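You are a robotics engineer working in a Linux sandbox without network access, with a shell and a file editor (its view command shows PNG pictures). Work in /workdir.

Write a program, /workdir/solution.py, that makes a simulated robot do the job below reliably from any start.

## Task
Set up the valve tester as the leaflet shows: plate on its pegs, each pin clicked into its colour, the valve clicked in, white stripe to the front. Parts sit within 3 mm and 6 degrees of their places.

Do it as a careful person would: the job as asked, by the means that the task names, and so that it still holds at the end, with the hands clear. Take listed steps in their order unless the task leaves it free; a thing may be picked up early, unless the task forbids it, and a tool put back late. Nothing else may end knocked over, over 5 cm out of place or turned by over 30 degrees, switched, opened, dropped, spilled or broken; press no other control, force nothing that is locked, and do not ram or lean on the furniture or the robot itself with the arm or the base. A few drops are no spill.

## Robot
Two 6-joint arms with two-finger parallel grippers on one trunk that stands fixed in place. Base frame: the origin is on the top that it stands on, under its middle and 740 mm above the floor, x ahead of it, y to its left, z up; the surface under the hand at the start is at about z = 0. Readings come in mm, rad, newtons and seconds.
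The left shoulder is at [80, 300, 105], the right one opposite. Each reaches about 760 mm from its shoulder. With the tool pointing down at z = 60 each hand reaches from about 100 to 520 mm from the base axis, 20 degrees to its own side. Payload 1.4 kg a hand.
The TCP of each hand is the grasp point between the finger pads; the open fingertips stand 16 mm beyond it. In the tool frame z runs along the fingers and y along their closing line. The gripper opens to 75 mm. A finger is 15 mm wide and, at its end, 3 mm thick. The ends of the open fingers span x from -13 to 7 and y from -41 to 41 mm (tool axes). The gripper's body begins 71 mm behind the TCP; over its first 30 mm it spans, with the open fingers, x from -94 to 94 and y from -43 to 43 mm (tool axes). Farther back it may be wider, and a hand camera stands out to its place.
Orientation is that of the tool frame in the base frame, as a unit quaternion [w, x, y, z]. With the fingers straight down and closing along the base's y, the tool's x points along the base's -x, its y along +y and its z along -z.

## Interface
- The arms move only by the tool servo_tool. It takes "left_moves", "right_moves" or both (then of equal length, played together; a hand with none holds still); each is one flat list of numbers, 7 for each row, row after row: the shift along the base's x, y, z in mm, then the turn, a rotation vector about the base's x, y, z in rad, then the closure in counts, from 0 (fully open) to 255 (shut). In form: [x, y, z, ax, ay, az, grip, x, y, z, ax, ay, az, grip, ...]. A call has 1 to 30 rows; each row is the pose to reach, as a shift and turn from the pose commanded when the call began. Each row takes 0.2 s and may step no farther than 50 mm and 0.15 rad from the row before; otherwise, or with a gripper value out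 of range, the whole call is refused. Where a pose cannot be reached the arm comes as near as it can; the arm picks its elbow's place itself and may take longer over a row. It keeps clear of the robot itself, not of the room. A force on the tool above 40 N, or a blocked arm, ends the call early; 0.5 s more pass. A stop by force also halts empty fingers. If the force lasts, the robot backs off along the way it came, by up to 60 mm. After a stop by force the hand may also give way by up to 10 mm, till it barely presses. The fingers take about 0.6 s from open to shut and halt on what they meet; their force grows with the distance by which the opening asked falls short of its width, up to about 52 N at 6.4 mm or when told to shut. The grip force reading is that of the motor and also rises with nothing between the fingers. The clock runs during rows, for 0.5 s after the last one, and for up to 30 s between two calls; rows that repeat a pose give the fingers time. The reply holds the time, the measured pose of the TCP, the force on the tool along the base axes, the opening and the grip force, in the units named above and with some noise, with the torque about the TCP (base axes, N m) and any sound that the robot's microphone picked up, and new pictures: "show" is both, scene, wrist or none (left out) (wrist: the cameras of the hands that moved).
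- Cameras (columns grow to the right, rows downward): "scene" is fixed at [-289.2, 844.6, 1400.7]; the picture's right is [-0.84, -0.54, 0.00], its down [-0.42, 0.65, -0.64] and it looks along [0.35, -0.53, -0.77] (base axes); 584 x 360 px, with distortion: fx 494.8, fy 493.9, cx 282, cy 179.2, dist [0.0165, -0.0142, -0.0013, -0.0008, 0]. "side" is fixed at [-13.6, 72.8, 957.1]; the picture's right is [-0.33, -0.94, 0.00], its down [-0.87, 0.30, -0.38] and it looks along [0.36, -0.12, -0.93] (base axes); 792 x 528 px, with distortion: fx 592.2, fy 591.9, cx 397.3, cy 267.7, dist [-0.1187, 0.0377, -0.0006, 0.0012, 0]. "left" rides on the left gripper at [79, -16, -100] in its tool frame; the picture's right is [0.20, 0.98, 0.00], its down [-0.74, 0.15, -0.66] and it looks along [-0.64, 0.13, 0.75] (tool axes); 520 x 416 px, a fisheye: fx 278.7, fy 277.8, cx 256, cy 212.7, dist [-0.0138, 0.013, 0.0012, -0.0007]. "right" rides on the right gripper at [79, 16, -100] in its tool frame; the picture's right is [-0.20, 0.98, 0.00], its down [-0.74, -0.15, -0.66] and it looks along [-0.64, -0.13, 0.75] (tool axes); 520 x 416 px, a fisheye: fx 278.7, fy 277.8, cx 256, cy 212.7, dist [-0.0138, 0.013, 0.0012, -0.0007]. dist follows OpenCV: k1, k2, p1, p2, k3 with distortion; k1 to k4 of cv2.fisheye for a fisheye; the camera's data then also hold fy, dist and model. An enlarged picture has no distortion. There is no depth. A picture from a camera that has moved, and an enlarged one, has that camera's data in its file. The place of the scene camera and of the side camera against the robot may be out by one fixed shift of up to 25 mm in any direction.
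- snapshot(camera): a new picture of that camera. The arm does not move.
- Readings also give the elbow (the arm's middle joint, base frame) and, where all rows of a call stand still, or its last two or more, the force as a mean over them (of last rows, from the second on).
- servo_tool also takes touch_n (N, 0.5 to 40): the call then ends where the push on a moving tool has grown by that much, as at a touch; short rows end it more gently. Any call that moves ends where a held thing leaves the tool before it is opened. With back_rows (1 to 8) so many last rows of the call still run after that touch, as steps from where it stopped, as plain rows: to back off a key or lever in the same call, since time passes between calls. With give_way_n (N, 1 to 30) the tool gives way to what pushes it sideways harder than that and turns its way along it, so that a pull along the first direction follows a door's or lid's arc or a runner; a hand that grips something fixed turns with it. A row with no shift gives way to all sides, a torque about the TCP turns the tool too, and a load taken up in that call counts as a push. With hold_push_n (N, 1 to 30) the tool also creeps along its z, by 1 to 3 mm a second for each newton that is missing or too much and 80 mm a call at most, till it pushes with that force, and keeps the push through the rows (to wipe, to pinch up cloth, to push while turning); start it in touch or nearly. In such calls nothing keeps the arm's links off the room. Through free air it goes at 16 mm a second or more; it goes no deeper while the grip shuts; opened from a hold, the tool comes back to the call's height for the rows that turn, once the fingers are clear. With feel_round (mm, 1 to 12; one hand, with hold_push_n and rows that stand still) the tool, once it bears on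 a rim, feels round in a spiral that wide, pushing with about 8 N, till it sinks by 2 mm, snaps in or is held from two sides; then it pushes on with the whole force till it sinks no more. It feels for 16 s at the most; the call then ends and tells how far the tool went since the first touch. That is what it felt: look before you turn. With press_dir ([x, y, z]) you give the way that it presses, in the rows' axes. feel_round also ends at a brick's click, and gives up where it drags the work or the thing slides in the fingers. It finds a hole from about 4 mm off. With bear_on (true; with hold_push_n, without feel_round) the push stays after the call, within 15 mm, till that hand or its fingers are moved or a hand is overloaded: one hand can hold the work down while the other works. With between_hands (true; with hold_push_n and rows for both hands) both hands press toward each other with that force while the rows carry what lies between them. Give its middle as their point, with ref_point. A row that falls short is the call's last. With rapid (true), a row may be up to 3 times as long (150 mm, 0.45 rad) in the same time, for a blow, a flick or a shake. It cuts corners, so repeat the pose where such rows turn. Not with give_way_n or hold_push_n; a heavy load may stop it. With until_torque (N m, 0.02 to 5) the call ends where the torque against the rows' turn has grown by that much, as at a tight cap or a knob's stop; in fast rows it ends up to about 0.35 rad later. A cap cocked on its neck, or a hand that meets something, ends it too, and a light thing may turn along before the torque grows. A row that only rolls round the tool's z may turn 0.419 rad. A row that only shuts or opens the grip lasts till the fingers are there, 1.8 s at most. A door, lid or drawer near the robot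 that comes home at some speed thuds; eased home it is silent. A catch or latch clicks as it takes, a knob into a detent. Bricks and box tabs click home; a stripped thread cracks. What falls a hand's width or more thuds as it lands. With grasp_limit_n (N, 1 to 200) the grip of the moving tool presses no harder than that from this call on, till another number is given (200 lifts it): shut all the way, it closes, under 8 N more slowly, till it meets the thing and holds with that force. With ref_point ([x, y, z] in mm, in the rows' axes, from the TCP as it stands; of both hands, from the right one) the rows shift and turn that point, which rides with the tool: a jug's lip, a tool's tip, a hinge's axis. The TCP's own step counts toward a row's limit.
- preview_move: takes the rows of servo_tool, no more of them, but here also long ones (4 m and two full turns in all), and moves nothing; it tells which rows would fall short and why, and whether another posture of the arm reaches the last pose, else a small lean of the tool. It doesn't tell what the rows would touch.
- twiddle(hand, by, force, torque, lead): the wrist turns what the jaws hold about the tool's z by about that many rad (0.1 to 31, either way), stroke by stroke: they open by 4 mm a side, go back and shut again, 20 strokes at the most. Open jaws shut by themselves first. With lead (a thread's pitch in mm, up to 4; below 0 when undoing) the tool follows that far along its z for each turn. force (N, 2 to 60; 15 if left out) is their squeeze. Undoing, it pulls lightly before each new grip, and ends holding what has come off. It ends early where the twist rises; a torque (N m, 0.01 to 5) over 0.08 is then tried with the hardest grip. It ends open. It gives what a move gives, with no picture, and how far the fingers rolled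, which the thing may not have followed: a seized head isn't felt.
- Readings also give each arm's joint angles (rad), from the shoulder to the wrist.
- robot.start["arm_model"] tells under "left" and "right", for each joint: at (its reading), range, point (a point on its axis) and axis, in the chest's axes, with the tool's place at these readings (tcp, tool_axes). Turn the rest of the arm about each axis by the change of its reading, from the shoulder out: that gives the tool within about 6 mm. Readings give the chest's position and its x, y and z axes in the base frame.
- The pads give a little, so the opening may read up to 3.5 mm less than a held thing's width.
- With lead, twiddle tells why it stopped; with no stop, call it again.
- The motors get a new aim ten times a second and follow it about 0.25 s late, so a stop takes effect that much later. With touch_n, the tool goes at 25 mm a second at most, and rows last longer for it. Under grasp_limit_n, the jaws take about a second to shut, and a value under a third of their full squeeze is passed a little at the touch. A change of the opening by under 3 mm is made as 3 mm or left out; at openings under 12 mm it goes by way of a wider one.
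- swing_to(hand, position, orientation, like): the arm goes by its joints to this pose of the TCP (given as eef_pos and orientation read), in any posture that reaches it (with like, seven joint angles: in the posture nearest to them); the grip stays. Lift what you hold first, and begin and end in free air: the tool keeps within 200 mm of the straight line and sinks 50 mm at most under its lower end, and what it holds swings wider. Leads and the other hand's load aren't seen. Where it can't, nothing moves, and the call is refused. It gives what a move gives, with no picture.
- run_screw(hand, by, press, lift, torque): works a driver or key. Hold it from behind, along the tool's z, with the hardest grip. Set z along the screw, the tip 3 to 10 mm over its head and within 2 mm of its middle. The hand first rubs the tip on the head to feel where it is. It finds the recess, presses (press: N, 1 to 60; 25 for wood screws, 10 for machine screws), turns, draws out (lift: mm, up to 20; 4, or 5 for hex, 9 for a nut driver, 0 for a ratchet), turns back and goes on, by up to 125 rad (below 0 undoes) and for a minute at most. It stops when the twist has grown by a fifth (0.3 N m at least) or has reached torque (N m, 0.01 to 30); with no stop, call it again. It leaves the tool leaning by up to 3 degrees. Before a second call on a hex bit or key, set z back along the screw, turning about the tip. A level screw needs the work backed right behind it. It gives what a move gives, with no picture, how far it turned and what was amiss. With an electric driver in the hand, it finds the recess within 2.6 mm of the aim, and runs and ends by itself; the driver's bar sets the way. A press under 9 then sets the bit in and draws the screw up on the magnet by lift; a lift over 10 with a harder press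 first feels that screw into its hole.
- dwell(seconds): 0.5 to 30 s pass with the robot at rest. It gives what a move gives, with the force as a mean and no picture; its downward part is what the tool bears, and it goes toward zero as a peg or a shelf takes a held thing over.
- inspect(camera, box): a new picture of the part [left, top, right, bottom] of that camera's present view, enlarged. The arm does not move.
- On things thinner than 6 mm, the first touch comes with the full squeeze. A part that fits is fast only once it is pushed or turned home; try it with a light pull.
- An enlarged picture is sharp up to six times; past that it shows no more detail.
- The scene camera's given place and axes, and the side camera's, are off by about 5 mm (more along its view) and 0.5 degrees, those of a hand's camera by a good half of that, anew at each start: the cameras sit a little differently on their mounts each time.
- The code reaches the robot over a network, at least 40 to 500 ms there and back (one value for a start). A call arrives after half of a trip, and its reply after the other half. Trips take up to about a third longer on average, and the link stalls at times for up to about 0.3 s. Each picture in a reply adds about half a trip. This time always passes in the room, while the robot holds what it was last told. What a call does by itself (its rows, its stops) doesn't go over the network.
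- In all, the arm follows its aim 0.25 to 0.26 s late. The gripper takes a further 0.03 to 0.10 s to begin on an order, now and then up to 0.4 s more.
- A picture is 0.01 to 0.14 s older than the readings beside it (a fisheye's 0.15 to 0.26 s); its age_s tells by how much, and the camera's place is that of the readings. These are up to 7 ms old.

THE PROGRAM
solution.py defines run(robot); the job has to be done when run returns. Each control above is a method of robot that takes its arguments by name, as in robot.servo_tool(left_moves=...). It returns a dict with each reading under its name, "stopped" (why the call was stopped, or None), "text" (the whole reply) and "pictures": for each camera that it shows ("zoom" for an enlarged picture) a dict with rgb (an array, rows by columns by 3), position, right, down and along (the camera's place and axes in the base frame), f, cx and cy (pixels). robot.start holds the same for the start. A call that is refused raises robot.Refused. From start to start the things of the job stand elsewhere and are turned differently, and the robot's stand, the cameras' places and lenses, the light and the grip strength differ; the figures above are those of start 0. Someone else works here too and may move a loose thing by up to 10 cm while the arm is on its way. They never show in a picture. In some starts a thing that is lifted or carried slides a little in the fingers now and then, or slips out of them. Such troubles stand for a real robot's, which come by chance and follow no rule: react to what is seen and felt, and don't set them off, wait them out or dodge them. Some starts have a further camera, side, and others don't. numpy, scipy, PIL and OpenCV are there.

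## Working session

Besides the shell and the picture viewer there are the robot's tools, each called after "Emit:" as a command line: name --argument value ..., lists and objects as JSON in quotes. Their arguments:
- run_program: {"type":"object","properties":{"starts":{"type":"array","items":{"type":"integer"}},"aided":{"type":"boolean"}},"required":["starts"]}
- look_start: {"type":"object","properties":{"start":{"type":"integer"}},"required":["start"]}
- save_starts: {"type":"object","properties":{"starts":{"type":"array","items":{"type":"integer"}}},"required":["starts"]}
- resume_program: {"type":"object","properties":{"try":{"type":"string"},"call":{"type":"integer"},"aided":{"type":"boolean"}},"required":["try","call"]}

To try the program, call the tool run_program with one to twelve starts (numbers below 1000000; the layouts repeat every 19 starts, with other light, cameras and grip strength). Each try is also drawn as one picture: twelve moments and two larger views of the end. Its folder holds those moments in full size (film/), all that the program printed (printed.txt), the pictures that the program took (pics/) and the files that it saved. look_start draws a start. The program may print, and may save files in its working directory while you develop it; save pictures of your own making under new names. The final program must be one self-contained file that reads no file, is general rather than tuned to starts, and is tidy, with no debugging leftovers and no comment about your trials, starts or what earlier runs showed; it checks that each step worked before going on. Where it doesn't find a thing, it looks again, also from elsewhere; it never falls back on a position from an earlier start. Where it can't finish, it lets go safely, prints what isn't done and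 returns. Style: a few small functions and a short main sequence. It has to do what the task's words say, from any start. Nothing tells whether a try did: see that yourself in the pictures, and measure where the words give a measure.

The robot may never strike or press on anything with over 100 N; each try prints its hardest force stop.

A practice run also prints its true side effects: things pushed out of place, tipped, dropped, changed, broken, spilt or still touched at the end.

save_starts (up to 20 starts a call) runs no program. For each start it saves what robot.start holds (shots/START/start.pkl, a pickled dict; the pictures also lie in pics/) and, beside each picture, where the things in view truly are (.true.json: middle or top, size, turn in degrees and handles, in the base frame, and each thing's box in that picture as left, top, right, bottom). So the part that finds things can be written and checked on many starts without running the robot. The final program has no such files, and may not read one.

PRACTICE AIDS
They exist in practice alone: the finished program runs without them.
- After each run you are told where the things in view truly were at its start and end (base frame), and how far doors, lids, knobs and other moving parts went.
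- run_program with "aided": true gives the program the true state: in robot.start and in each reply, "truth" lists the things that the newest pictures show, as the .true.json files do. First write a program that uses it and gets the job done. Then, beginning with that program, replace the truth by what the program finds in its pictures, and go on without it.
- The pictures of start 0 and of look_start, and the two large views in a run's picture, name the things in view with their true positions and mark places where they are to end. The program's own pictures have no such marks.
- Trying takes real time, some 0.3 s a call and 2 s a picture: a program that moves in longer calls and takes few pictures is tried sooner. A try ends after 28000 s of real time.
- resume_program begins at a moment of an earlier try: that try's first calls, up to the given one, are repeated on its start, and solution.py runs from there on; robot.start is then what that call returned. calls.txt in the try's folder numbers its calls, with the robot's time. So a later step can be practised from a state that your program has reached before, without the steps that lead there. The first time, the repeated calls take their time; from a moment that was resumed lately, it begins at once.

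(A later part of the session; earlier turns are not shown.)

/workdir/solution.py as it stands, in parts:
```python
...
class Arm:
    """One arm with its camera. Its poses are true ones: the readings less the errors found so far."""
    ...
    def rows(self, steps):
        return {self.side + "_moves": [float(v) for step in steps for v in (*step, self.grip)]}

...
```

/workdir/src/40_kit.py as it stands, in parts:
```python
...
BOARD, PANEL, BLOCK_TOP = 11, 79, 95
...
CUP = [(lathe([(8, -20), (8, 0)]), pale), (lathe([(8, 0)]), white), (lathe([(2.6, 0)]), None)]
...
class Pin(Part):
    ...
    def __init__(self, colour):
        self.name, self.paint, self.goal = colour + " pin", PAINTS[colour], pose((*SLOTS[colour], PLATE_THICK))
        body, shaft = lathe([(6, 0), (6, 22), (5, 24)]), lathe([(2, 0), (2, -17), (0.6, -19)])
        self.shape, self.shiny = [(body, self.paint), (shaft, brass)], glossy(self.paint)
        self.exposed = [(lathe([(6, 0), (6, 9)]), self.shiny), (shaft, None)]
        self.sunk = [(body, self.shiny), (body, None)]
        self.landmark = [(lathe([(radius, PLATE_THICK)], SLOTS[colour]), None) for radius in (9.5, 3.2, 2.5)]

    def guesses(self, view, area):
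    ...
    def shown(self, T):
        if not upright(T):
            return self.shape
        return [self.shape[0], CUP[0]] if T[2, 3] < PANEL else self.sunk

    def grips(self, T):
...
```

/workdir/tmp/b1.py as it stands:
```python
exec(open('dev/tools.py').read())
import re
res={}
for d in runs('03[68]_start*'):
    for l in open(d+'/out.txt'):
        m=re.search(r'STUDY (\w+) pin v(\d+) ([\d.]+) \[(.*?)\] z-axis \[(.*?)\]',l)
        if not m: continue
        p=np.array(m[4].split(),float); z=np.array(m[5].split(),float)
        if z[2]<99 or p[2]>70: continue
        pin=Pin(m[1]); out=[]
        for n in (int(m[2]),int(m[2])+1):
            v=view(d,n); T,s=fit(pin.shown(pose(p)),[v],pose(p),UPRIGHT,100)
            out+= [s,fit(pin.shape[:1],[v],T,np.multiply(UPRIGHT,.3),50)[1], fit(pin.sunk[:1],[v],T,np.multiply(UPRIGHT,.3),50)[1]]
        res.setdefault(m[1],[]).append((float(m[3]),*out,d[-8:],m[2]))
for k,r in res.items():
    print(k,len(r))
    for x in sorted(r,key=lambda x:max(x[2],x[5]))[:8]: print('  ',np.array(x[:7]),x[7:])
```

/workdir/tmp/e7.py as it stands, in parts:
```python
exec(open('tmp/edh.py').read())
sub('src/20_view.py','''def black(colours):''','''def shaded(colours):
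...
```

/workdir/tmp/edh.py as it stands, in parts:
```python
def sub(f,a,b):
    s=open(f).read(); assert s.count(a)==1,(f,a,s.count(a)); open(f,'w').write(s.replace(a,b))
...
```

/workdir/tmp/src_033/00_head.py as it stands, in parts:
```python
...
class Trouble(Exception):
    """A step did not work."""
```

```bash
cd /workdir && cp -r src tmp/src_038 && python3 - <<'E'
exec(open('tmp/edh.py').read())
sub(K,"""        return [self.shape[0], CUP[0]] if T[2, 3] < PANEL else self.sunk
""","""        return self.in_cup if T[2, 3] < PANEL else self.sunk
""")
sub(K,"""        self.sunk = [(body, self.shiny), (body, None)]
""","""        self.sunk = [(body, self.shiny), (body, None)]
        self.in_cup = 2 * [(body, self.paint)] + CUP[:1]      # the body counts twice, or an empty cup would pass
""")
E
sed -i 's/key=lambda x:max(x\[2\],x\[5\])/key=lambda x:x[1]+x[4]/' tmp/b1.py; OMP_NUM_THREADS=1 python3 tmp/b1.py | cut -c1-80; cat src/30_arm.py
```

```text
blue 16
   [0.63 0.62 0.6  0.7  0.62 0.61 0.53] ('start199', '34')
   [0.64 0.64 0.63 0.73 0.62 0.58 0.56] ('start270', '31')
   [0.64 0.65 0.64 0.7  0.61 0.59 0.57] ('start279', '30')
   [0.66 0.65 0.64 0.81 0.62 0.6  0.62] ('start273', '29')
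   [0.65 0.62 0.62 0.74 0.65 0.63 0.58] ('start212', '30')
   [0.64 0.63 0.59 0.71 0.66 0.64 0.59] ('start171', '30')
   [0.66 0.64 0.64 0.74 0.65 0.62 0.58] ('start216', '31')
   [0.68 0.66 0.63 0.72 0.66 0.63 0.71] ('start144', '30')
red 19
   [0.75 0.77 0.78 0.68 0.79 0.84 0.8 ] ('start271', '42')
   [0.77 0.77 0.78 0.7  0.79 0.89 0.78] ('start278', '57')
   [0.77 0.78 0.83 0.82 0.79 0.87 0.73] ('start277', '41')
   [0.73 0.81 0.91 0.87 0.76 0.86 0.76] ('start199', '46')
   [0.78 0.79 0.82 0.77 0.79 0.89 0.76] ('start144', '42')
   [0.77 0.83 0.88 0.72 0.76 0.86 0.67] ('start273', '41')
   [0.71 0.79 0.85 0.76 0.81 0.89 0.71] ('start279', '42')
   [0.76 0.82 0.87 0.8  0.78 0.83 0.72] ('start280', '43')
yellow 19
   [0.67 0.6  0.59 0.53 0.7  0.68 0.57] ('start279', '54')
   [0.71 0.63 0.69 0.65 0.68 0.68 0.63] ('start276', '92')
   [0.7  0.64 0.66 0.61 0.7  0.71 0.58] ('start212', '58')
   [0.7  0.67 0.64 0.64 0.69 0.66 0.66] ('start200', '104')
   [0.71 0.64 0.62 0.64 0.72 0.7  0.6 ] ('start144', '54')
   [0.7  0.65 0.64 0.64 0.71 0.69 0.67] ('start162', '97')
   [0.72 0.63 0.6  0.59 0.75 0.76 0.63] ('start278', '69')
   [0.71 0.66 0.66 0.67 0.73 0.73 0.67] ('start275', '56')
black 22
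   [0.43 0.28 0.03 0.03 0.3  0.02 0.02] ('start212', '104')
   [0.47 0.32 0.03 0.03 0.32 0.   0.  ] ('start212', '100')
   [0.48 0.31 0.01 0.01 0.32 0.01 0.01] ('start212', '96')
   [0.49 0.35 0.04 0.04 0.33 0.03 0.03] ('start212', '92')
   [0.5  0.35 0.09 0.09 0.35 0.06 0.06] ('start212', '88')
   [0.69 0.74 0.77 0.75 0.56 0.53 0.53] ('start199', '100')
   [0.66 0.69 0.67 0.68 0.61 0.6  0.6 ] ('start273', '97')
   [0.67 0.7  0.68 0.68 0.61 0.58 0.58] ('start216', '105')
green 15
   [0.71 0.71 0.69 0.74 0.65 0.66 0.63] ('start216', '91')
   [0.7  0.7  0.69 0.75 0.65 0.62 0.66] ('start273', '85')
   [0.69 0.69 0.68 0.81 0.68 0.63 0.65] ('start279', '66')
   [0.71 0.71 0.68 0.72 0.68 0.61 0.57] ('start162', '109')
   [0.7  0.71 0.68 0.82 0.68 0.62 0.64] ('start212', '70')
   [0.72 0.7  0.67 0.73 0.69 0.66 0.76] ('start271', '66')
   [0.7  0.7  0.68 0.74 0.7  0.63 0.66] ('start276', '104')
   [0.71 0.71 0.68 0.8  0.69 0.66 0.73] ('start215', '102')

# ---------------------------------------------------------------- arms

UPPER_ARM, FOREARM, WRIST_LINK, ELBOW_CRANK = 264.0, 252.2, 74.2, 0.240
WRIST_TO_TCP = rot(Y, np.pi) @ pose((44.6, 0, 165.8))
JOINT_LIMITS = np.array([[-2.58, -1.53, 0.5, -1.53, -1.53, -2.05], [2.58, 2.05, 3.05, 1.53, 1.53, 2.05]])
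ERROR_SIZES = np.r_[0.02, 0.015, 0.015, 0.05, 0.05, 0.03, 4, 4, 4, 0.006, 0.006, 0.006, 2, 2, 1]
STIFFNESS = np.array([80, 80, 80, 10, 10, 10])      # N m / rad
FINGER_TIP, FINGER_HALF = 16, 6
HAND_SPACE = [prism(-30, 36, 20, (28, 44), (-22, 0)), prism(-150, -15, 22, (98, 46), (3, 0)),
              prism(-330, -130, 75, at=(-45, 0))]      # what the other hand has to stay out of


def finger_balls(opening, sides=(-1, 1), faces=(0, 1)):
    """The fingers as balls in the tool frame; they grow away from the tips, to leave room there."""
    balls = []
    for back, side, face in product((0, 4, 8, 13, 19, 26, 34, 44, 58, 73), sides, faces):
        y = side * (opening / 2 + face * min(2.6 + 0.1 * back + 0.003 * back**2, 22))
        across = np.linspace(FINGER_HALF, -FINGER_HALF - back * (0.72 + back / 135), 3 + int(back**0.5))
        balls += [(x, y, FINGER_TIP - back, 0.03 * back) for x in across]
    return np.array(balls)


class Arm:
    """One arm with its camera. Its poses are true ones: the readings less the errors found so far."""
    latest = None

    def __init__(self, robot, side):
        self.robot, self.side = robot, side
        self.base = np.array(robot.start["chest position"]) + robot.start["arm_model"][side]["point"][0] * (X + Y)
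        self.body = [prism(0, 150, 50, at=self.base[:2]), prism(0, 900, 60)]      # its own foot, and the trunk
        self.errors = np.zeros(15)      # joint zeros, camera shift and turn, base shift
        self.fix = None                 # undoes what is left of them at the place where the hand is at work
        self.tcp_seen = None            # where the camera sees the TCP, in its own frame
        self.snapped = self.fell_short = False
        self.lens = robot.start["pictures"][side]
        self.grip, self.load, self.held = 0, None, None     # closure, the part held, its pose in the tool
        Arm.latest = robot.start
        self.given_mount = inv(self.reading()) @ camera_pose(self.lens)
        self.park = hand_pose((300, self.base[1], 250), 0, 30 * DEG)

    def forward(self, q):
        """The tool pose that is read at these joint angles."""
        swing, shoulder, elbow, wrist, lean, roll = np.moveaxis(q, -1, 0)
        fore, tilt = shoulder + elbow - ELBOW_CRANK, np.pi - shoulder - elbow - wrist
        out = 20 + UPPER_ARM * np.sin(shoulder) + FOREARM * np.sin(fore) + WRIST_LINK * np.sin(tilt)
        up = UPPER_ARM * np.cos(shoulder) + FOREARM * np.cos(fore) - WRIST_LINK * np.cos(tilt)
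        return (pose(self.base) @ rot(Z, swing) @ pose(np.stack([out, 0 * up, up], -1))
                @ rot(Y, -tilt) @ rot(X, lean) @ rot(Z, roll) @ WRIST_TO_TCP)

    def joints(self, T):
        """The joint angles at which this tool pose is read."""
        wrist = pose(-self.base) @ T @ inv(WRIST_TO_TCP)
        swing = heading_of(place(wrist))
        wrist = rot(Z, -swing) @ wrist
        tilt = np.arctan2(-wrist[..., 0, 2], wrist[..., 2, 2])
        lean = np.arcsin(np.clip(-wrist[..., 1, 2], -1, 1))
        roll = np.arctan2(wrist[..., 1, 0], wrist[..., 1, 1])
        out, up = wrist[..., 0, 3] - 20 - WRIST_LINK * np.sin(tilt), wrist[..., 2, 3] + WRIST_LINK * np.cos(tilt)
        bend = np.arccos(np.clip((out**2 + up**2 - UPPER_ARM**2 - FOREARM**2) / (2 * UPPER_ARM * FOREARM), -1, 1))
        shoulder = np.arctan2(out, up) - np.arctan2(FOREARM * np.sin(bend), UPPER_ARM + FOREARM * np.cos(bend))
        elbow = bend + ELBOW_CRANK
        return np.stack([swing, shoulder, elbow, np.pi - tilt - shoulder - elbow, lean, roll], -1)

    def slack(self, q):
        """What the joints stand off their readings: wrong zeros, and the sag under the arm's weight."""
        upper, hand = np.sin(q[..., 1:2]), np.sin(q[..., 1:4].sum(-1, keepdims=True))
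        sag = upper * (0, 1.05, 0, 0, 0, 0) + hand * (0, 1.1, 0, 0.6, 0, 0) + (0, -0.9, 0.8, 0.6, 0, 0)
        return self.errors[:6] + sag * DEG

    def offset(self):
        return (pose() if self.fix is None else self.fix) @ pose(self.errors[12:])

    def true_pose(self, q):
        return self.offset() @ self.forward(q + self.slack(q))

    def motor_angles(self, T):
        q = self.joints(inv(self.offset()) @ T)
        return q - self.slack(q - self.slack(q))

    def margin(self, T):
        """How far the joints stay from their ends."""
        q = self.motor_angles(T)
        return np.minimum(q - JOINT_LIMITS[0], JOINT_LIMITS[1] - q).min(-1)

    def reading(self):
        w, x, y, z = Arm.latest[self.side + "_orientation"]
        return pose(Arm.latest[self.side + "_eef_pos"], Rotation.from_quat([x, y, z, w]).as_rotvec())

    def tool(self):
        return self.true_pose(self.joints(self.reading()))

    def mount(self):
        return self.given_mount @ pose(self.errors[6:9], self.errors[9:12])

    def width(self):
        return Arm.latest[self.side + "_gripper_width"]

    def balls(self, opening):
        """The hand, with the space that its fingers close over, as balls in the tool frame."""
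        body = [(x, y, -77, 18) for x in (-79, -56, -33, -9) for y in (-30, 0, 30)]
        wrist = [(-45, 0, z, 36) for z in (-110, -140, -170, -200)]
        lens = place(self.given_mount)
        camera = [(*(lens + (8, 0, -12) + corner), 10) for corner in brick((-7, 7), (-7, 7), (-7, 7))]
        stalk = [(x, lens[1] * x / 80, -118, 14) for x in (0, 20, 40, 60)]
        return np.vstack([finger_balls(opening), finger_balls(0, [0], [0]), body, wrist, camera, stalk])

    def rows(self, steps):
        return {self.side + "_moves": [float(v) for step in steps for v in (*step, self.grip)]}

    def can_play(self, steps):
        return "fall short" not in self.robot.preview_move(**self.rows(steps))["text"]

    def reaches(self, T, spare=6):
        """Whether the hand can come down to a pose clear of the robot's body; near the body, the robot is asked."""
        if clearance(T, self.balls(0), self.body) > 64 + spare:
            return True
        nearer = pose(spare * unit((self.base - place(T)) * (1, 1, 0))) @ T
        descent = self.motor_angles(raised(nearer, np.array([45, 30, 15, 0])))
        way = np.r_[np.linspace(self.joints(self.reading()), descent[0], 6)[1:-1], descent]
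        return self.can_play(change(self.reading(), self.forward(way)))

    def play(self, steps, **options):
        """Runs rows given as shifts and turns from the present command."""
        try:
            Arm.latest = self.robot.servo_tool(**self.rows(steps), **options)
        except self.robot.Refused as refusal:
            raise Trouble(f"a move of the {self.side} arm was refused: {refusal}") from None
        self.snapped |= "snap" in str(Arm.latest.get("heard"))
        self.fell_short = "out of reach" in Arm.latest["text"]
        if Arm.latest["stopped"]:
            raise Trouble(f"the {self.side} arm stopped: {Arm.latest['stopped']}")

    def follow(self, path):
        for first in range(0, len(path), 30):
            stretch = path[first:first + 30]
            self.play(change(self.reading(), self.forward(self.motor_angles(stretch))))
            if length(place(self.tool()) - place(stretch[-1])) > 40:
                raise Trouble(f"the {self.side} arm falls short")

    def line(self, goal, pace=20):
        """Straight to the goal, so many mm a row."""
        here = self.tool()
        step = change(here, goal)
        rows = int(max(length(step[:3]) / pace, length(step[3:]) / 0.08)) + 1
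        self.follow(changed(here, np.minimum(np.arange(1, rows + 2) / rows, 1)[:, None] * step))

    def arc(self, q0, q1):
        """The poses on the way between two postures when all joints turn evenly."""
        far = length(change(self.true_pose(q0), self.true_pose(q1)) / (28, 28, 28, 0.11, 0.11, 0.11))
        rows = int(max(far, abs(q1 - q0).max() / 0.07)) + 1
        return self.true_pose(np.linspace(q0, q1, rows + 1)[1:].clip(JOINT_LIMITS[0] + 0.06, JOINT_LIMITS[1] - 0.06))

    def lower(self, goal, landing=False):
        """Comes down to a pose in ever shorter steps, as the joints stick and slip; returns how high it ends.

        After a landing, or where it is held up, it takes back what the command has got ahead of the hand.
        """
        lead = np.zeros(6)
        while (height := change(goal, self.tool())[2]) > 1.2 and lead[2] < (24 if landing else 18):
            stage = raised(goal, min((0.45 if landing else 0.3) * height - 1, height - 2.5))
            self.line(stage, 3 + height / 8)
            lead += change(stage, self.tool())
        if height > 1.2 and self.fell_short:
            raise Trouble(f"the {self.side} hand cannot reach down")
        if height > 1.2 or landing and lead[2] > 4:
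            self.play(np.outer((0.25, 0.5, 0.75, 0.9, 0.9), lead))
        return height

    def hop(self, goal):
        """Goes up and comes down anew, which frees the joints and so takes the tool over the goal."""
        self.follow(raised(goal, np.array([8, 14, 14, 11, 8, 6, 4, 4])))

    def settle(self, goal):
        """Comes down to a pose, again if need be, till the hand rests closely on it."""
        for tries_left in (2, 1, 0):
            if self.lower(goal) > 3.5:
                raise Trouble(f"something blocks the {self.side} hand")
            miss = change(self.tool(), goal)
            if tries_left and (length(miss[:2]) > 1.5 or miss[2] > 2 or length(miss[3:]) > 2 * DEG):
                self.hop(goal)
            else:
                return

    def push(self, forces):
        """Pushes the load straight down, harder and harder, till it snaps in; then takes the push off.

        Each joint is set off by what it will give under the force, so that nothing pushes sideways.
        """
        q = self.joints(self.reading())
        levers = change(self.forward(q) @ self.held, self.forward(q + np.eye(6) / 1000) @ self.held)[:, 2]

        def steps(old, new):
            poses = self.forward(q - np.outer(np.linspace(old, new, 4 + abs(new - old) // 5), levers / STIFFNESS))
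            return change(poses[0], np.r_[poses[1:], poses[-1:]])
        force = 0
        for harder in forces:
            if self.snapped or Arm.latest[self.side + "_ft_force"][2] > 29 or not self.can_play(steps(force, harder)):
                break
            self.play(steps(force, harder))
            force = harder
        self.play(steps(force, 0))

    def set_opening(self, width, **options):
        self.grip = int(np.clip(round(255 * (1 - width / 75)), 0, 255))
        self.play(np.zeros((3, 6)), **options)

    def look(self, point, radius):
        """An enlarged picture of what lies within the radius of a point."""
        local = apply(inv(self.tool() @ self.mount()), point)
        f, (rows, columns) = self.lens["f"], self.lens["rgb"].shape[:2]
        middle = (self.lens["cx"], self.lens["cy"]) + unit(local[:2]) * np.arctan2(length(local[:2]), local[2]) * f
        half = np.clip(f * np.arctan2(radius, length(local)), 30, 150)
        middle = np.clip(middle, half, (columns - half, rows - half))
        box = [int(v) for v in (*(middle - half), *(middle + half))]
        picture = self.robot.inspect(camera=self.side, box=box)["pictures"]["zoom"]
        q = self.joints(camera_pose(picture) @ inv(self.given_mount))
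        view = View(picture, self.true_pose(q) @ self.mount())
        view.joints, view.tool = q, self.true_pose(q)
        return view

    def sight_fingers(self):
        """Finds the open fingers in the camera's picture, which tells how the camera sits on the hand."""
        view = self.look(apply(self.tool(), 6 * Z), 54)
        fingers = [(np.array([(x, side * (self.width() / 2 + face * (2.45 + 0.19 * back)), FINGER_TIP - back)
                              for back in (0, 24) for face in (0, 1) for x in (FINGER_HALF, -5.5 - 0.8 * back)]), dark)
                   for side in (-1, 1)]
        seen, score = fit(fingers, [view], view.tool, (3, 3, 3, 0, 0, 0), 600)
        if score > 0.42:
            self.tcp_seen = place(inv(view.camera) @ seen)

    def watching(self, point, heading, elevation, distance, above):
        """The tool pose from which the camera sees a point at such an angle above the fingertips."""
        lens = place(self.mount())
        tool = hand_pose(point, heading, np.pi / 2 - elevation - np.arctan2(lens[0], -lens[2]) + above)
        sight = (rot(Z, heading) @ rot(Y, elevation))[..., :3, 0]
        return pose(-sight * np.expand_dims(distance, -1) - tool[..., :3, :3] @ lens) @ tool
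```

```bash
cd /workdir && python3 - <<'E'
exec(open('tmp/edh.py').read())
sub(A,"""    def can_play(self, steps):
        return "fall short" not in self.robot.preview_move(**self.rows(steps))["text"]
""","""    def ask(self, control, **arguments):
        try:
            return control(**arguments)
        except self.robot.Refused as refusal:
            raise Trouble(f"a call for the {self.side} arm was refused: {refusal}") from None

    def can_play(self, steps):
        return "fall short" not in self.ask(self.robot.preview_move, **self.rows(steps))["text"]
""")
sub(A,"""        try:
            Arm.latest = self.robot.servo_tool(**self.rows(steps), **options)
        except self.robot.Refused as refusal:
            raise Trouble(f"a move of the {self.side} arm was refused: {refusal}") from None
""","""        Arm.latest = self.ask(self.robot.servo_tool, **self.rows(steps), **options)
""")
sub(A,"""self.robot.inspect(camera=self.side, box=box)["pictures"]["zoom"]""","""self.ask(self.robot.inspect, camera=self.side, box=box)["pictures"]["zoom"]""")
E
./mk.sh && cat src/00_head.py src/10_geom.py src/20_view.py src/50_tester.py; awk 'length>120' solution.py; cat dev/sum.py
```

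```text
1427 solution.py
"""Sets up the valve tester: plate on its pegs, pins in their colours, valve in its socket.

The hands' cameras first study the tester's jacks, which tells where the tester stands and how far
the arms are off their readings. Each part is then found, gripped and guided in while both hands'
cameras watch it. Lengths are in mm and angles in rad; a pose is a 4 x 4 matrix, or a stack of them.
"""
from contextlib import suppress
from itertools import combinations, permutations, product

import cv2
import numpy as np
from scipy.ndimage import gaussian_filter, maximum_filter, maximum_filter1d
from scipy.optimize import least_squares
from scipy.spatial.transform import Rotation

X, Y, Z = np.eye(3)
DEG = np.pi / 180


class Trouble(Exception):
    """A step did not work."""


# ---------------------------------------------------------------- geometry

def pose(shift=(0, 0, 0), turn=(0, 0, 0)):
    shift, turn = np.broadcast_arrays(shift, turn)
    T = np.zeros(shift.shape[:-1] + (4, 4))
    T[..., :3, :3] = Rotation.from_rotvec(np.array(turn, float).reshape(-1, 3)).as_matrix().reshape(*turn.shape, 3)
    T[..., :3, 3], T[..., 3, 3] = shift, 1
    return T


def rot(axis, angle):
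    return pose(turn=np.multiply.outer(angle, axis))


def place(T):
    return T[..., :3, 3]


def apply(T, points):
    points = np.asarray(points) @ np.swapaxes(T[..., :3, :3], -1, -2)
    return points + (place(T)[..., None, :] if points.ndim >= T.ndim > 2 else place(T))


def inv(T):
    return np.linalg.inv(T)


def length(v):
    return np.linalg.norm(v, axis=-1)


def unit(v):
    return v / (length(v)[..., None] + 1e-12)


def ramp(value, low, high):
    return np.clip((value - low) / (high - low), 0, 1)


def change(old, new):
    """Shift and turn, along the base axes, that take one pose to another."""
    turn = Rotation.from_matrix((new @ inv(old))[..., :3, :3]).as_rotvec()
    return np.concatenate([place(new) - place(old), turn], -1)


def changed(T, step):
    return pose(place(T) + step[..., :3], step[..., 3:]) @ pose(-place(T)) @ T


def raised(T, height):
    return pose(np.multiply.outer(height, Z)) @ T


def heading_of(v):
    return np.arctan2(v[..., 1], v[..., 0])


def hand_pose(point, heading, tilt):
    """Fingers down, then tilted so that they point towards the heading."""
    return pose(point) @ rot(Z, heading) @ rot(Y, np.pi - tilt)


def every(*choices):
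    """All combinations of the choices, as one array for each."""
    return np.array(list(product(*choices)), float).T


def prism(low, high, radius=0, half=(0, 0), at=(0, 0)):
    """An upright solid, a box widened by a radius, as its pose and its sizes."""
    return pose((*at, (low + high) / 2)), np.array([*half, (high - low) / 2, radius])


def placed(T, solids):
    return [(T @ middle, sizes) for middle, sizes in solids]


def gaps(points, solids):
    """How far each point is from the nearest solid; below zero inside one."""
    def beyond(a, b):
        return np.sqrt(np.maximum(a, 0)**2 + np.maximum(b, 0)**2) + np.minimum(np.maximum(a, b), 0)
    columns = np.vstack([points.reshape(-1, 3).T, np.ones(points.size // 3)], dtype=np.float32)
    nearest = np.full(columns.shape[1], 1e3, np.float32)
    for middle, sizes in solids:
        x, y, up = abs(np.float32(inv(middle)[:3]) @ columns) - np.float32(sizes[:3, None])
        nearest = np.minimum(nearest, beyond(beyond(x, y) - np.float32(sizes[3]), up))
    return nearest.reshape(points.shape[:-1])


def clearance(poses, balls, solids):
    """For each pose, how far its balls (x, y, z, radius) stay from the solids."""
    return (gaps(apply(poses, balls[:, :3]), solids) - balls[:, 3]).min(-1)


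# ---------------------------------------------------------------- pictures

class View:
    """An enlarged (pinhole) picture and the pose of its camera."""

    def __init__(self, picture, camera):
        self.rgb = np.asarray(picture["rgb"], np.float32)
        self.f, self.centre = picture["f"], np.array([picture["cx"], picture["cy"]])
        self.camera, self.painted = camera, {}

    def project(self, points):
        local = apply(inv(self.camera), points)
        return local[..., :2] / np.maximum(local[..., 2:], 1) * self.f + self.centre

    def on_level(self, pixels, z):
        rays = np.c_[(pixels - self.centre) / self.f, np.ones(len(pixels))] @ self.camera[:3, :3].T
        return place(self.camera) + rays * (z - self.camera[2, 3]) / np.minimum(rays[:, 2:], -1e-3)

    def sample(self, points, paint=None):
        """At a table of points: the colours (NaN outside the picture), and how well they suit a paint."""
        if paint not in self.painted:
            self.painted[paint] = np.dstack([self.rgb, paint(self.rgb) if paint else 0 * self.rgb[..., 0] + 1])
        values = cv2.remap(self.painted[paint], self.project(points).astype(np.float32), None, cv2.INTER_LINEAR,
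                           borderValue=(np.nan, np.nan, np.nan, 0))
        return values[..., :3], values[..., 3]


def camera_pose(picture):
    axes = np.array([picture["right"], picture["down"], picture["along"]]).T
    return pose(picture["position"], Rotation.from_matrix(axes).as_rotvec())


def hsv(colours):
    return np.moveaxis(cv2.cvtColor(colours / 255, cv2.COLOR_RGB2HSV), -1, 0)


def hue_paint(hue, leeway, saturation):
    """A paint tells how well colours suit it, from 0 to 1."""
    def paint(colours):
        h, s, v = hsv(colours)
        return (ramp(abs((h - hue + 180) % 360 - 180), 1.6 * leeway, leeway)
                * ramp(s, saturation - 0.08, saturation + 0.08) * ramp(v, 0.05, 0.1))
    return paint


def blueness(colours):
    red, _, blue = np.moveaxis(colours, -1, 0)
    return (blue - red) / (blue + red + 30)


def dark(colours):
    return ramp(hsv(colours)[2], 0.45, 0.27) * ramp(blueness(colours), 0.18, 0.1)


def shaded(colours):
    return ramp(hsv(colours)[2], 0.75, 0.45)


def black(colours):
    red, green, _ = np.moveaxis(colours, -1, 0)
    return dark(colours) * ramp(abs((green - red) / (green + red + 30) + 0.1), 0.22, 0.15)


def glossy(paint):
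    """The paint on a shiny part, which looks dark where it mirrors things of other colours."""
    return lambda colours: np.maximum(paint(colours), 0.75 * dark(colours))


def brass(colours):
    red, green, blue = np.moveaxis(colours, -1, 0)
    return 0.25 + 0.75 * ramp((np.minimum(red, green) - blue) / (blue + red + 30), -0.04, 0.06)


def pale(colours):
    _, s, v = hsv(colours)
    return ramp(s, 0.48, 0.34) * ramp(v, 0.12, 0.25) * ramp(blueness(colours), 0.09, 0.02)


def white(colours):
    return pale(colours) * ramp(hsv(colours)[2], 0.35, 0.65)


PAINTS = {"red": hue_paint(0, 16, 0.45), "yellow": hue_paint(47, 12, 0.62), "green": hue_paint(135, 30, 0.35),
          "blue": hue_paint(222, 12, 0.5), "black": black}


def spots(view, paint, area, radius, most=3):
    """Where on a level table of points, 2 mm apart, the view shows a patch of this paint; best first."""
    suits = view.sample(area, paint)[1]
    clear = gaussian_filter(suits, radius / 4) - 1.3 * gaussian_filter(suits, 1.3 * radius)
    peaks = (clear > max(0.12, 0.4 * clear.max())) & (clear == maximum_filter(clear, int(1.5 * radius)))
    return area[peaks][np.argsort(-clear[peaks])][:most]

# ---------------------------------------------------------------- the tester and the arms' errors

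def jack_spots(view):
    """Middles of the bright brass rings on a dark ground."""
    light = view.rgb[..., :2].mean(2)
    ground = cv2.medianBlur(light.astype(np.uint8), 21).astype(np.float32)
    rise = np.clip((light - ground) / (0.6 * ground + 25), 0, 1)
    rings = (rise > 0.5) & (view.rgb[..., 2] < 0.85 * view.rgb[..., 0]) & (ground < 140)
    found = []
    for border in cv2.findContours(rings.astype(np.uint8), cv2.RETR_EXTERNAL, cv2.CHAIN_APPROX_NONE)[0]:
        hull = cv2.convexHull(border)
        if 15 < cv2.contourArea(hull) < 3000:
            disc = cv2.fillConvexPoly(np.zeros_like(light), hull, 1)
            m = cv2.moments(np.maximum(cv2.dilate(disc, None) * rise, cv2.erode(disc, None)))
            found.append((m["m10"] / m["m00"], m["m01"] / m["m00"]))
    return np.array(found).reshape(-1, 2)


def match_jacks(points):
    """For each jack the index of its point, or -1; the points lie roughly as seen from above."""
    matches, grid = np.full(len(JACKS), -1), JACKS[:, :2].copy()
    for middle in points:
        for a, b in permutations(points[abs(length(points - middle) - 26) < 8], 2):
            axes = np.array([a - middle, b - middle]) / 26
            if np.linalg.det(axes) < 0.6 or axes[1, 1] < 0.3:
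                continue
            guess = middle + (grid - (0, 13)) @ axes
            for tolerance in (6, 4, 2):
                misses = length(guess[:, None] - points)
                hit = misses.min(1) < tolerance
                warp = cv2.findHomography(grid[hit], points[misses.argmin(1)[hit]])[0] if hit.sum() > 8 else None
                if warp is None:
                    break
                guess = cv2.perspectiveTransform(grid[None], warp)[0]
            else:
                if hit.sum() > (matches >= 0).sum():
                    matches = np.where(hit, misses.argmin(1), -1)
    return matches


def find_jacks(view):
    """The tester's pose as this view has it and how many jacks bear that out; None and 0 without any."""
    pixels = jack_spots(view)
    points = view.on_level(pixels, BLOCK_TOP)[:, :2]
    index = match_jacks(points)
    seen = index >= 0
    if not seen.any():
        return None, 0
    (cos, _, x), (sin, _, y) = cv2.estimateAffinePartial2D(JACKS[seen, :2], points[index[seen]], method=cv2.LMEDS)[0]
    guess = pose((x, y, BLOCK_TOP), Z * np.arctan2(sin, cos))
    found = least_squares(lambda s: (view.project(apply(changed(guess, s), JACKS[seen])) - pixels[index[seen]]).ravel(),
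                          np.zeros(6), x_scale=(1, 1, 1, 0.01, 0.01, 0.01), loss="soft_l1", f_scale=0.2)
    return changed(guess, found.x), (length(found.fun.reshape(-1, 2)) < 1).sum()


def calibrate(sightings, tester):
    """Finds the errors that make each arm's sightings (joints, tester in the camera) agree; returns the tester."""
    def take(values):
        for arm, errors in zip(sightings, values[3:].reshape(len(sightings), -1)):
            arm.errors = errors * ERROR_SIZES
        return pose((*values[:2], BLOCK_TOP), Z * values[2])

    def misfit(values):
        T = take(values)
        misses = [change(T, arm.true_pose(np.array(q)) @ arm.mount() @ np.array(seen))
                  for arm, (q, seen) in ((arm, zip(*pairs)) for arm, pairs in sightings.items())]
        fingers = [apply(arm.mount(), arm.tcp_seen) / 0.4 for arm in sightings if arm.tcp_seen is not None]
        return np.r_[(np.vstack(misses) / (0.8, 0.8, 0.8, 0.003, 0.003, 0.003)).ravel(), np.ravel(fingers), values[3:]]

    guess = np.r_[tester[:2, 3], heading_of(tester[:, 0]), np.ravel([arm.errors / ERROR_SIZES for arm in sightings])]
    return take(least_squares(misfit, guess, loss="soft_l1", f_scale=2).x)

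import sys,glob,re
for d in sorted(glob.glob('/workdir/runs/'+sys.argv[1]+'*'),key=lambda s:int(s.split('start')[-1])):
    n=int(d.split('start')[-1]); s=f'{n}(L{n%19}):'
    try: L=open(d+'/out.txt').read().split('\n')
    except FileNotFoundError: print(s,'none'); continue
    for l in L:
        c=re.match(r'\s*\[(\d+)',l); c=c.group(1) if c else ''
        if '=====' in l: s+=' |'+l.split('===== ')[1][:3]
        elif '-- lay_down' in l: s+=' lay'
        elif 'TROUBLE' in l: s+=f' !{c}:'+l.split('TROUBLE ')[1].replace('the ','')[:42]
        elif 'GAVE UP' in l or 'CRASH' in l: s+=' '+l.split('] ')[1][:7]
        elif 'heard' in l and 'snap' not in l: s+=f' <{c}:'+l.split("'heard': ")[1][:-1]+'>'
        elif 'inserted' in l: s+=' ok'
        elif 'NOT HOME' in l: s+=' nh'
        elif 'blocked at' in l and float(l.split()[-1].strip('[]') or l.split()[-2])>4.5: s+=' b'
        elif 'end;' in l: s+=' '+l.replace('end; pictures','pics')
    print(s)
```

Emit:
run_program --starts '[282,283,284,285,286,287,288,289,290,291,292,293]'

```text
start 282: the program ran to its end; ended at 1065 s after 645 calls; force stops 0; side effects: none; picture: runs/039_start282/film.png
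truly, at the start (base frame, mm): punched test plate middle [357.0, 237.0, 21.0], turned -86.0 degrees; red pin middle [292.0, -255.0, 34.0], turned -90.0 degrees; blue pin middle [342.0, -280.0, 34.0], turned -90.0 degrees; black pin middle [310.0, -288.0, 17.0], turned 37.0 degrees; green pin middle [292.0, -205.0, 34.0], turned -90.0 degrees; yellow pin middle [354.0, -240.0, 17.0], turned 124.0 degrees; red based valve middle [422.0, -250.0, 67.0], turned -65.0 degrees; card valve tester middle [362.0, -25.0, 58.0], turned -90.0 degrees; blue job board middle [357.0, -25.0, 16.0], turned -90.0 degrees; valve tester leaflet middle [625.0, -35.0, 133.0], turned -90.0 degrees
truly, at the end (base frame, mm): punched test plate middle [324.0, -25.0, 105.0], turned -90.0 degrees; red pin middle [350.0, 40.0, 101.0], turned -91.0 degrees; blue pin middle [298.0, 14.0, 101.0], turned -76.0 degrees; black pin middle [298.0, -38.0, 101.0], turned 94.0 degrees; green pin middle [350.0, -64.0, 101.0], turned -91.0 degrees; yellow pin middle [298.0, -90.0, 101.0], turned -115.0 degrees; red based valve middle [412.0, -103.0, 135.0], turned -89.0 degrees; card valve tester middle [362.0, -25.0, 58.0], turned -90.0 degrees; blue job board middle [357.0, -25.0, 16.0], turned -90.0 degrees; valve tester leaflet middle [625.0, -35.0, 133.0], turned -90.0 degrees
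Setback: the yellow pin is not between the fingers.

start 283: the program ran to its end; ended at 1061 s after 643 calls; force stops 0; side effects: none; picture: runs/039_start283/film.png
truly, at the start (base frame, mm): punched test plate middle [357.0, 337.0, 21.0], turned -86.0 degrees; red pin middle [292.0, -155.0, 34.0], turned -90.0 degrees; blue pin middle [324.0, -168.0, 17.0], turned 20.0 degrees; black pin middle [292.0, -205.0, 34.0], turned -90.0 degrees; green pin middle [276.0, -120.0, 17.0], turned 10.0 degrees; yellow pin middle [342.0, -130.0, 34.0], turned -90.0 degrees; red based valve middle [422.0, -150.0, 67.0], turned -65.0 degrees; card valve tester middle [362.0, 75.0, 58.0], turned -90.0 degrees; blue job board middle [357.0, 75.0, 16.0], turned -90.0 degrees; valve tester leaflet middle [623.0, 90.0, 133.0], turned -91.0 degrees
truly, at the end (base frame, mm): punched test plate middle [324.0, 75.0, 105.0], turned -90.0 degrees; red pin middle [350.0, 140.0, 101.0], turned -45.0 degrees; blue pin middle [298.0, 114.0, 101.0], turned -100.0 degrees; black pin middle [298.0, 62.0, 101.0], turned -61.0 degrees; green pin middle [350.0, 36.0, 101.0], turned 157.0 degrees; yellow pin middle [298.0, 10.0, 101.0], turned -76.0 degrees; red based valve middle [412.0, -3.0, 135.0], turned -90.0 degrees; card valve tester middle [362.0, 75.0, 58.0], turned -90.0 degrees; blue job board middle [357.0, 75.0, 16.0], turned -90.0 degrees; valve tester leaflet middle [623.0, 90.0, 133.0], turned -91.0 degrees

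start 284: the program ran to its end; ended at 849 s after 593 calls; force stops 0; side effects: none; picture: runs/039_start284/film.png
truly, at the start (base frame, mm): punched test plate middle [307.0, 237.0, 21.0], turned -86.0 degrees; red pin middle [242.0, -255.0, 34.0], turned -90.0 degrees; blue pin middle [292.0, -280.0, 34.0], turned -90.0 degrees; black pin middle [242.0, -305.0, 34.0], turned -90.0 degrees; green pin middle [242.0, -205.0, 34.0], turned -90.0 degrees; yellow pin middle [282.0, -216.0, 17.0], turned 168.0 degrees; red based valve middle [372.0, -250.0, 67.0], turned -65.0 degrees; card valve tester middle [312.0, -25.0, 58.0], turned -90.0 degrees; blue job board middle [307.0, -25.0, 16.0], turned -90.0 degrees; valve tester leaflet middle [564.0, -22.0, 133.0], turned -91.0 degrees
truly, at the end (base frame, mm): punched test plate middle [274.0, -25.0, 105.0], turned -90.0 degrees; red pin middle [300.0, 40.0, 101.0], turned -91.0 degrees; blue pin middle [248.0, 14.0, 101.0], turned -91.0 degrees; black pin middle [248.0, -38.0, 101.0], turned -89.0 degrees; green pin middle [300.0, -64.0, 101.0], turned -91.0 degrees; yellow pin middle [248.0, -90.0, 101.0], turned -177.0 degrees; red based valve middle [362.0, -103.0, 135.0], turned -90.0 degrees; card valve tester middle [312.0, -25.0, 58.0], turned -90.0 degrees; blue job board middle [307.0, -25.0, 16.0], turned -90.0 degrees; valve tester leaflet middle [564.0, -22.0, 133.0], turned -91.0 degrees

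start 285: the program ran to its end; ended at 942 s after 640 calls; force stops 0; side effects: none; picture: runs/039_start285/film.png
truly, at the start (base frame, mm): punched test plate middle [353.0, 255.0, 21.0], turned -70.0 degrees; red pin middle [283.0, -239.0, 17.0], turned 102.0 degrees; blue pin middle [342.0, -280.0, 34.0], turned -90.0 degrees; black pin middle [292.0, -305.0, 34.0], turned -90.0 degrees; green pin middle [278.0, -204.0, 17.0], turned 35.0 degrees; yellow pin middle [342.0, -230.0, 34.0], turned -90.0 degrees; red based valve middle [422.0, -250.0, 67.0], turned -65.0 degrees; card valve tester middle [362.0, -25.0, 58.0], turned -90.0 degrees; blue job board middle [357.0, -25.0, 16.0], turned -90.0 degrees; valve tester leaflet middle [619.0, 1.0, 133.0], turned -92.0 degrees
truly, at the end (base frame, mm): punched test plate middle [324.0, -25.0, 105.0], turned -90.0 degrees; red pin middle [350.0, 40.0, 101.0], turned 99.0 degrees; blue pin middle [298.0, 14.0, 101.0], turned -75.0 degrees; black pin middle [298.0, -38.0, 101.0], turned -89.0 degrees; green pin middle [350.0, -64.0, 101.0], turned -179.0 degrees; yellow pin middle [298.0, -90.0, 101.0], turned -89.0 degrees; red based valve middle [412.0, -103.0, 135.0], turned -90.0 degrees; card valve tester middle [362.0, -25.0, 58.0], turned -90.0 degrees; blue job board middle [357.0, -25.0, 16.0], turned -90.0 degrees

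start 286: the program ran to its end; ended at 1338 s after 868 calls; force stops 0; side effects: none; picture: runs/039_start286/film.png
truly, at the start (base frame, mm): punched test plate middle [346.0, 301.0, 21.0], turned 148.0 degrees; red pin middle [292.0, -205.0, 34.0], turned -90.0 degrees; blue pin middle [325.0, -223.0, 17.0], turned 4.0 degrees; black pin middle [292.0, -255.0, 34.0], turned -90.0 degrees; green pin middle [283.0, -134.0, 17.0], turned -2.0 degrees; yellow pin middle [321.0, -179.0, 17.0], turned -95.0 degrees; red based valve middle [422.0, -200.0, 67.0], turned -65.0 degrees; card valve tester middle [362.0, 25.0, 58.0], turned -90.0 degrees; blue job board middle [357.0, 25.0, 16.0], turned -90.0 degrees; valve tester leaflet middle [627.0, 41.0, 133.0], turned -90.0 degrees
truly, at the end (base frame, mm): punched test plate middle [325.0, 25.0, 105.0], turned -90.0 degrees; red pin middle [351.0, 90.0, 101.0], turned -31.0 degrees; blue pin middle [299.0, 64.0, 101.0], turned 177.0 degrees; black pin middle [299.0, 12.0, 101.0], turned -90.0 degrees; green pin middle [351.0, -14.0, 101.0], turned 99.0 degrees; yellow pin middle [299.0, -40.0, 101.0], turned 170.0 degrees; red based valve middle [413.0, -53.0, 135.0], turned -90.0 degrees; card valve tester middle [363.0, 25.0, 58.0], turned -90.0 degrees; blue job board middle [358.0, 25.0, 16.0], turned -90.0 degrees; valve tester leaflet middle [627.0, 41.0, 133.0], turned -90.0 degrees

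start 287: the simulator could not run this start; take another

start 288: the program ran to its end; ended at 850 s after 520 calls; force stops 0; side effects: none; picture: runs/039_start288/film.png
truly, at the start (base frame, mm): punched test plate middle [357.0, 287.0, 21.0], turned -86.0 degrees; red pin middle [292.0, -205.0, 34.0], turned -90.0 degrees; blue pin middle [342.0, -230.0, 34.0], turned -90.0 degrees; black pin middle [295.0, -275.0, 17.0], turned 40.0 degrees; green pin middle [292.0, -155.0, 34.0], turned -90.0 degrees; yellow pin middle [342.0, -180.0, 34.0], turned -90.0 degrees; red based valve middle [422.0, -200.0, 67.0], turned -65.0 degrees; card valve tester middle [362.0, 25.0, 58.0], turned -90.0 degrees; blue job board middle [357.0, 25.0, 16.0], turned -90.0 degrees; valve tester leaflet middle [618.0, -2.0, 133.0], turned -91.0 degrees
truly, at the end (base frame, mm): punched test plate middle [324.0, 25.0, 105.0], turned -90.0 degrees; red pin middle [350.0, 90.0, 101.0], turned -75.0 degrees; blue pin middle [298.0, 64.0, 101.0], turned -60.0 degrees; black pin middle [298.0, 12.0, 101.0], turned -125.0 degrees; green pin middle [350.0, -14.0, 101.0], turned -90.0 degrees; yellow pin middle [298.0, -40.0, 101.0], turned -90.0 degrees; red based valve middle [412.0, -53.0, 135.0], turned -91.0 degrees; card valve tester middle [362.0, 25.0, 58.0], turned -90.0 degrees; blue job board middle [357.0, 25.0, 16.0], turned -90.0 degrees

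start 289: the program ran to its end; ended at 863 s after 550 calls; force stops 0; side effects: none; picture: runs/039_start289/film.png
truly, at the start (base frame, mm): punched test plate middle [349.0, 298.0, 21.0], turned 18.0 degrees; red pin middle [292.0, -205.0, 34.0], turned -90.0 degrees; blue pin middle [342.0, -230.0, 34.0], turned -90.0 degrees; black pin middle [292.0, -255.0, 34.0], turned -90.0 degrees; green pin middle [274.0, -175.0, 17.0], turned 38.0 degrees; yellow pin middle [342.0, -180.0, 34.0], turned -90.0 degrees; red based valve middle [422.0, -200.0, 67.0], turned -65.0 degrees; card valve tester middle [362.0, 25.0, 58.0], turned -90.0 degrees; blue job board middle [357.0, 25.0, 16.0], turned -90.0 degrees; valve tester leaflet middle [612.0, 24.0, 133.0], turned -90.0 degrees
truly, at the end (base frame, mm): punched test plate middle [324.0, 25.0, 105.0], turned -90.0 degrees; red pin middle [350.0, 90.0, 101.0], turned -73.0 degrees; blue pin middle [298.0, 64.0, 101.0], turned -58.0 degrees; black pin middle [298.0, 12.0, 101.0], turned -88.0 degrees; green pin middle [350.0, -14.0, 101.0], turned -73.0 degrees; yellow pin middle [298.0, -40.0, 101.0], turned -88.0 degrees; red based valve middle [412.0, -53.0, 135.0], turned -90.0 degrees; card valve tester middle [362.0, 25.0, 58.0], turned -90.0 degrees; blue job board middle [357.0, 25.0, 16.0], turned -90.0 degrees; valve tester leaflet middle [612.0, 24.0, 133.0], turned -90.0 degrees

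start 290: the program ran to its end; ended at 661 s after 477 calls; force stops 0; side effects: none; picture: runs/039_start290/film.png
truly, at the start (base frame, mm): punched test plate middle [305.0, 271.0, 21.0], turned -162.0 degrees; red pin middle [242.0, -205.0, 34.0], turned -90.0 degrees; blue pin middle [292.0, -230.0, 34.0], turned -90.0 degrees; black pin middle [242.0, -255.0, 34.0], turned -90.0 degrees; green pin middle [242.0, -155.0, 34.0], turned -90.0 degrees; yellow pin middle [292.0, -180.0, 34.0], turned -90.0 degrees; red based valve middle [372.0, -200.0, 67.0], turned -65.0 degrees; card valve tester middle [312.0, 25.0, 58.0], turned -90.0 degrees; blue job board middle [307.0, 25.0, 16.0], turned -90.0 degrees; valve tester leaflet middle [564.0, 32.0, 133.0], turned -88.0 degrees
truly, at the end (base frame, mm): punched test plate middle [274.0, 25.0, 105.0], turned -90.0 degrees; red pin middle [300.0, 90.0, 101.0], turned -30.0 degrees; blue pin middle [248.0, 64.0, 101.0], turned -60.0 degrees; black pin middle [248.0, 12.0, 101.0], turned -120.0 degrees; green pin middle [300.0, -14.0, 101.0], turned -75.0 degrees; yellow pin middle [248.0, -40.0, 101.0], turned -75.0 degrees; red based valve middle [362.0, -53.0, 135.0], turned -90.0 degrees; card valve tester middle [312.0, 25.0, 58.0], turned -90.0 degrees; blue job board middle [307.0, 25.0, 16.0], turned -90.0 degrees; valve tester leaflet middle [564.0, 32.0, 133.0], turned -88.0 degrees

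start 291: the program ran to its end; ended at 959 s after 499 calls; force stops 0; side effects: none; picture: runs/039_start291/film.png
truly, at the start (base frame, mm): punched test plate middle [357.0, 287.0, 21.0], turned -86.0 degrees; red pin middle [292.0, -205.0, 34.0], turned -90.0 degrees; blue pin middle [339.0, -251.0, 17.0], turned 6.0 degrees; black pin middle [292.0, -255.0, 34.0], turned -90.0 degrees; green pin middle [292.0, -155.0, 34.0], turned -90.0 degrees; yellow pin middle [342.0, -180.0, 34.0], turned -90.0 degrees; red based valve middle [422.0, -200.0, 67.0], turned -65.0 degrees; card valve tester middle [362.0, 25.0, 58.0], turned -90.0 degrees; blue job board middle [357.0, 25.0, 16.0], turned -90.0 degrees; valve tester leaflet middle [623.0, 28.0, 133.0], turned -91.0 degrees
truly, at the end (base frame, mm): punched test plate middle [324.0, 25.0, 105.0], turned -90.0 degrees; red pin middle [350.0, 90.0, 101.0], turned -74.0 degrees; blue pin middle [298.0, 64.0, 101.0], turned -146.0 degrees; black pin middle [298.0, 12.0, 101.0], turned -74.0 degrees; green pin middle [350.0, -14.0, 101.0], turned -74.0 degrees; yellow pin middle [298.0, -40.0, 101.0], turned -75.0 degrees; red based valve middle [412.0, -53.0, 135.0], turned -89.0 degrees; card valve tester middle [362.0, 25.0, 58.0], turned -90.0 degrees; blue job board middle [357.0, 25.0, 16.0], turned -90.0 degrees; valve tester leaflet middle [623.0, 28.0, 133.0], turned -91.0 degrees

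start 292: the program ran to its end; ended at 853 s after 586 calls; force stops 0; side effects: none; picture: runs/039_start292/film.png
truly, at the start (base frame, mm): punched test plate middle [307.0, 287.0, 21.0], turned -86.0 degrees; red pin middle [242.0, -205.0, 34.0], turned -90.0 degrees; blue pin middle [292.0, -230.0, 34.0], turned -90.0 degrees; black pin middle [242.0, -255.0, 34.0], turned -90.0 degrees; green pin middle [242.0, -155.0, 34.0], turned -90.0 degrees; yellow pin middle [278.0, -187.0, 17.0], turned -35.0 degrees; red based valve middle [372.0, -200.0, 67.0], turned -65.0 degrees; card valve tester middle [312.0, 25.0, 58.0], turned -90.0 degrees; valve tester leaflet middle [575.0, 49.0, 133.0], turned -89.0 degrees; blue job board middle [307.0, 25.0, 16.0], turned -90.0 degrees
truly, at the end (base frame, mm): punched test plate middle [274.0, 25.0, 105.0], turned -90.0 degrees; red pin middle [300.0, 90.0, 101.0], turned -43.0 degrees; blue pin middle [248.0, 64.0, 101.0], turned -43.0 degrees; black pin middle [248.0, 12.0, 101.0], turned -119.0 degrees; green pin middle [300.0, -14.0, 101.0], turned -73.0 degrees; yellow pin middle [248.0, -40.0, 101.0], turned -62.0 degrees; red based valve middle [362.0, -53.0, 135.0], turned -90.0 degrees; card valve tester middle [312.0, 25.0, 58.0], turned -90.0 degrees; blue job board middle [307.0, 25.0, 16.0], turned -90.0 degrees; valve tester leaflet middle [575.0, 49.0, 133.0], turned -89.0 degrees

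start 293: the program ran to its end; ended at 821 s after 444 calls; force stops 0; side effects: none; picture: runs/039_start293/film.png
truly, at the start (base frame, mm): punched test plate middle [357.0, 237.0, 21.0], turned -86.0 degrees; red pin middle [292.0, -255.0, 34.0], turned -90.0 degrees; blue pin middle [342.0, -280.0, 34.0], turned -90.0 degrees; black pin middle [292.0, -305.0, 34.0], turned -90.0 degrees; green pin middle [292.0, -205.0, 34.0], turned -90.0 degrees; yellow pin middle [342.0, -230.0, 34.0], turned -90.0 degrees; red based valve middle [422.0, -250.0, 67.0], turned -65.0 degrees; card valve tester middle [362.0, -25.0, 58.0], turned -90.0 degrees; blue job board middle [357.0, -25.0, 16.0], turned -90.0 degrees; valve tester leaflet middle [610.0, -25.0, 133.0], turned -90.0 degrees
truly, at the end (base frame, mm): punched test plate middle [324.0, -25.0, 105.0], turned -90.0 degrees; red pin middle [350.0, 40.0, 101.0], turned -91.0 degrees; blue pin middle [298.0, 14.0, 101.0], turned -76.0 degrees; black pin middle [298.0, -38.0, 101.0], turned -91.0 degrees; green pin middle [350.0, -64.0, 101.0], turned -91.0 degrees; yellow pin middle [298.0, -90.0, 101.0], turned -91.0 degrees; red based valve middle [412.0, -103.0, 135.0], turned -90.0 degrees; card valve tester middle [362.0, -25.0, 58.0], turned -90.0 degrees; blue job board middle [357.0, -25.0, 16.0], turned -90.0 degrees; valve tester leaflet middle [610.0, -25.0, 133.0], turned -90.0 degrees
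```

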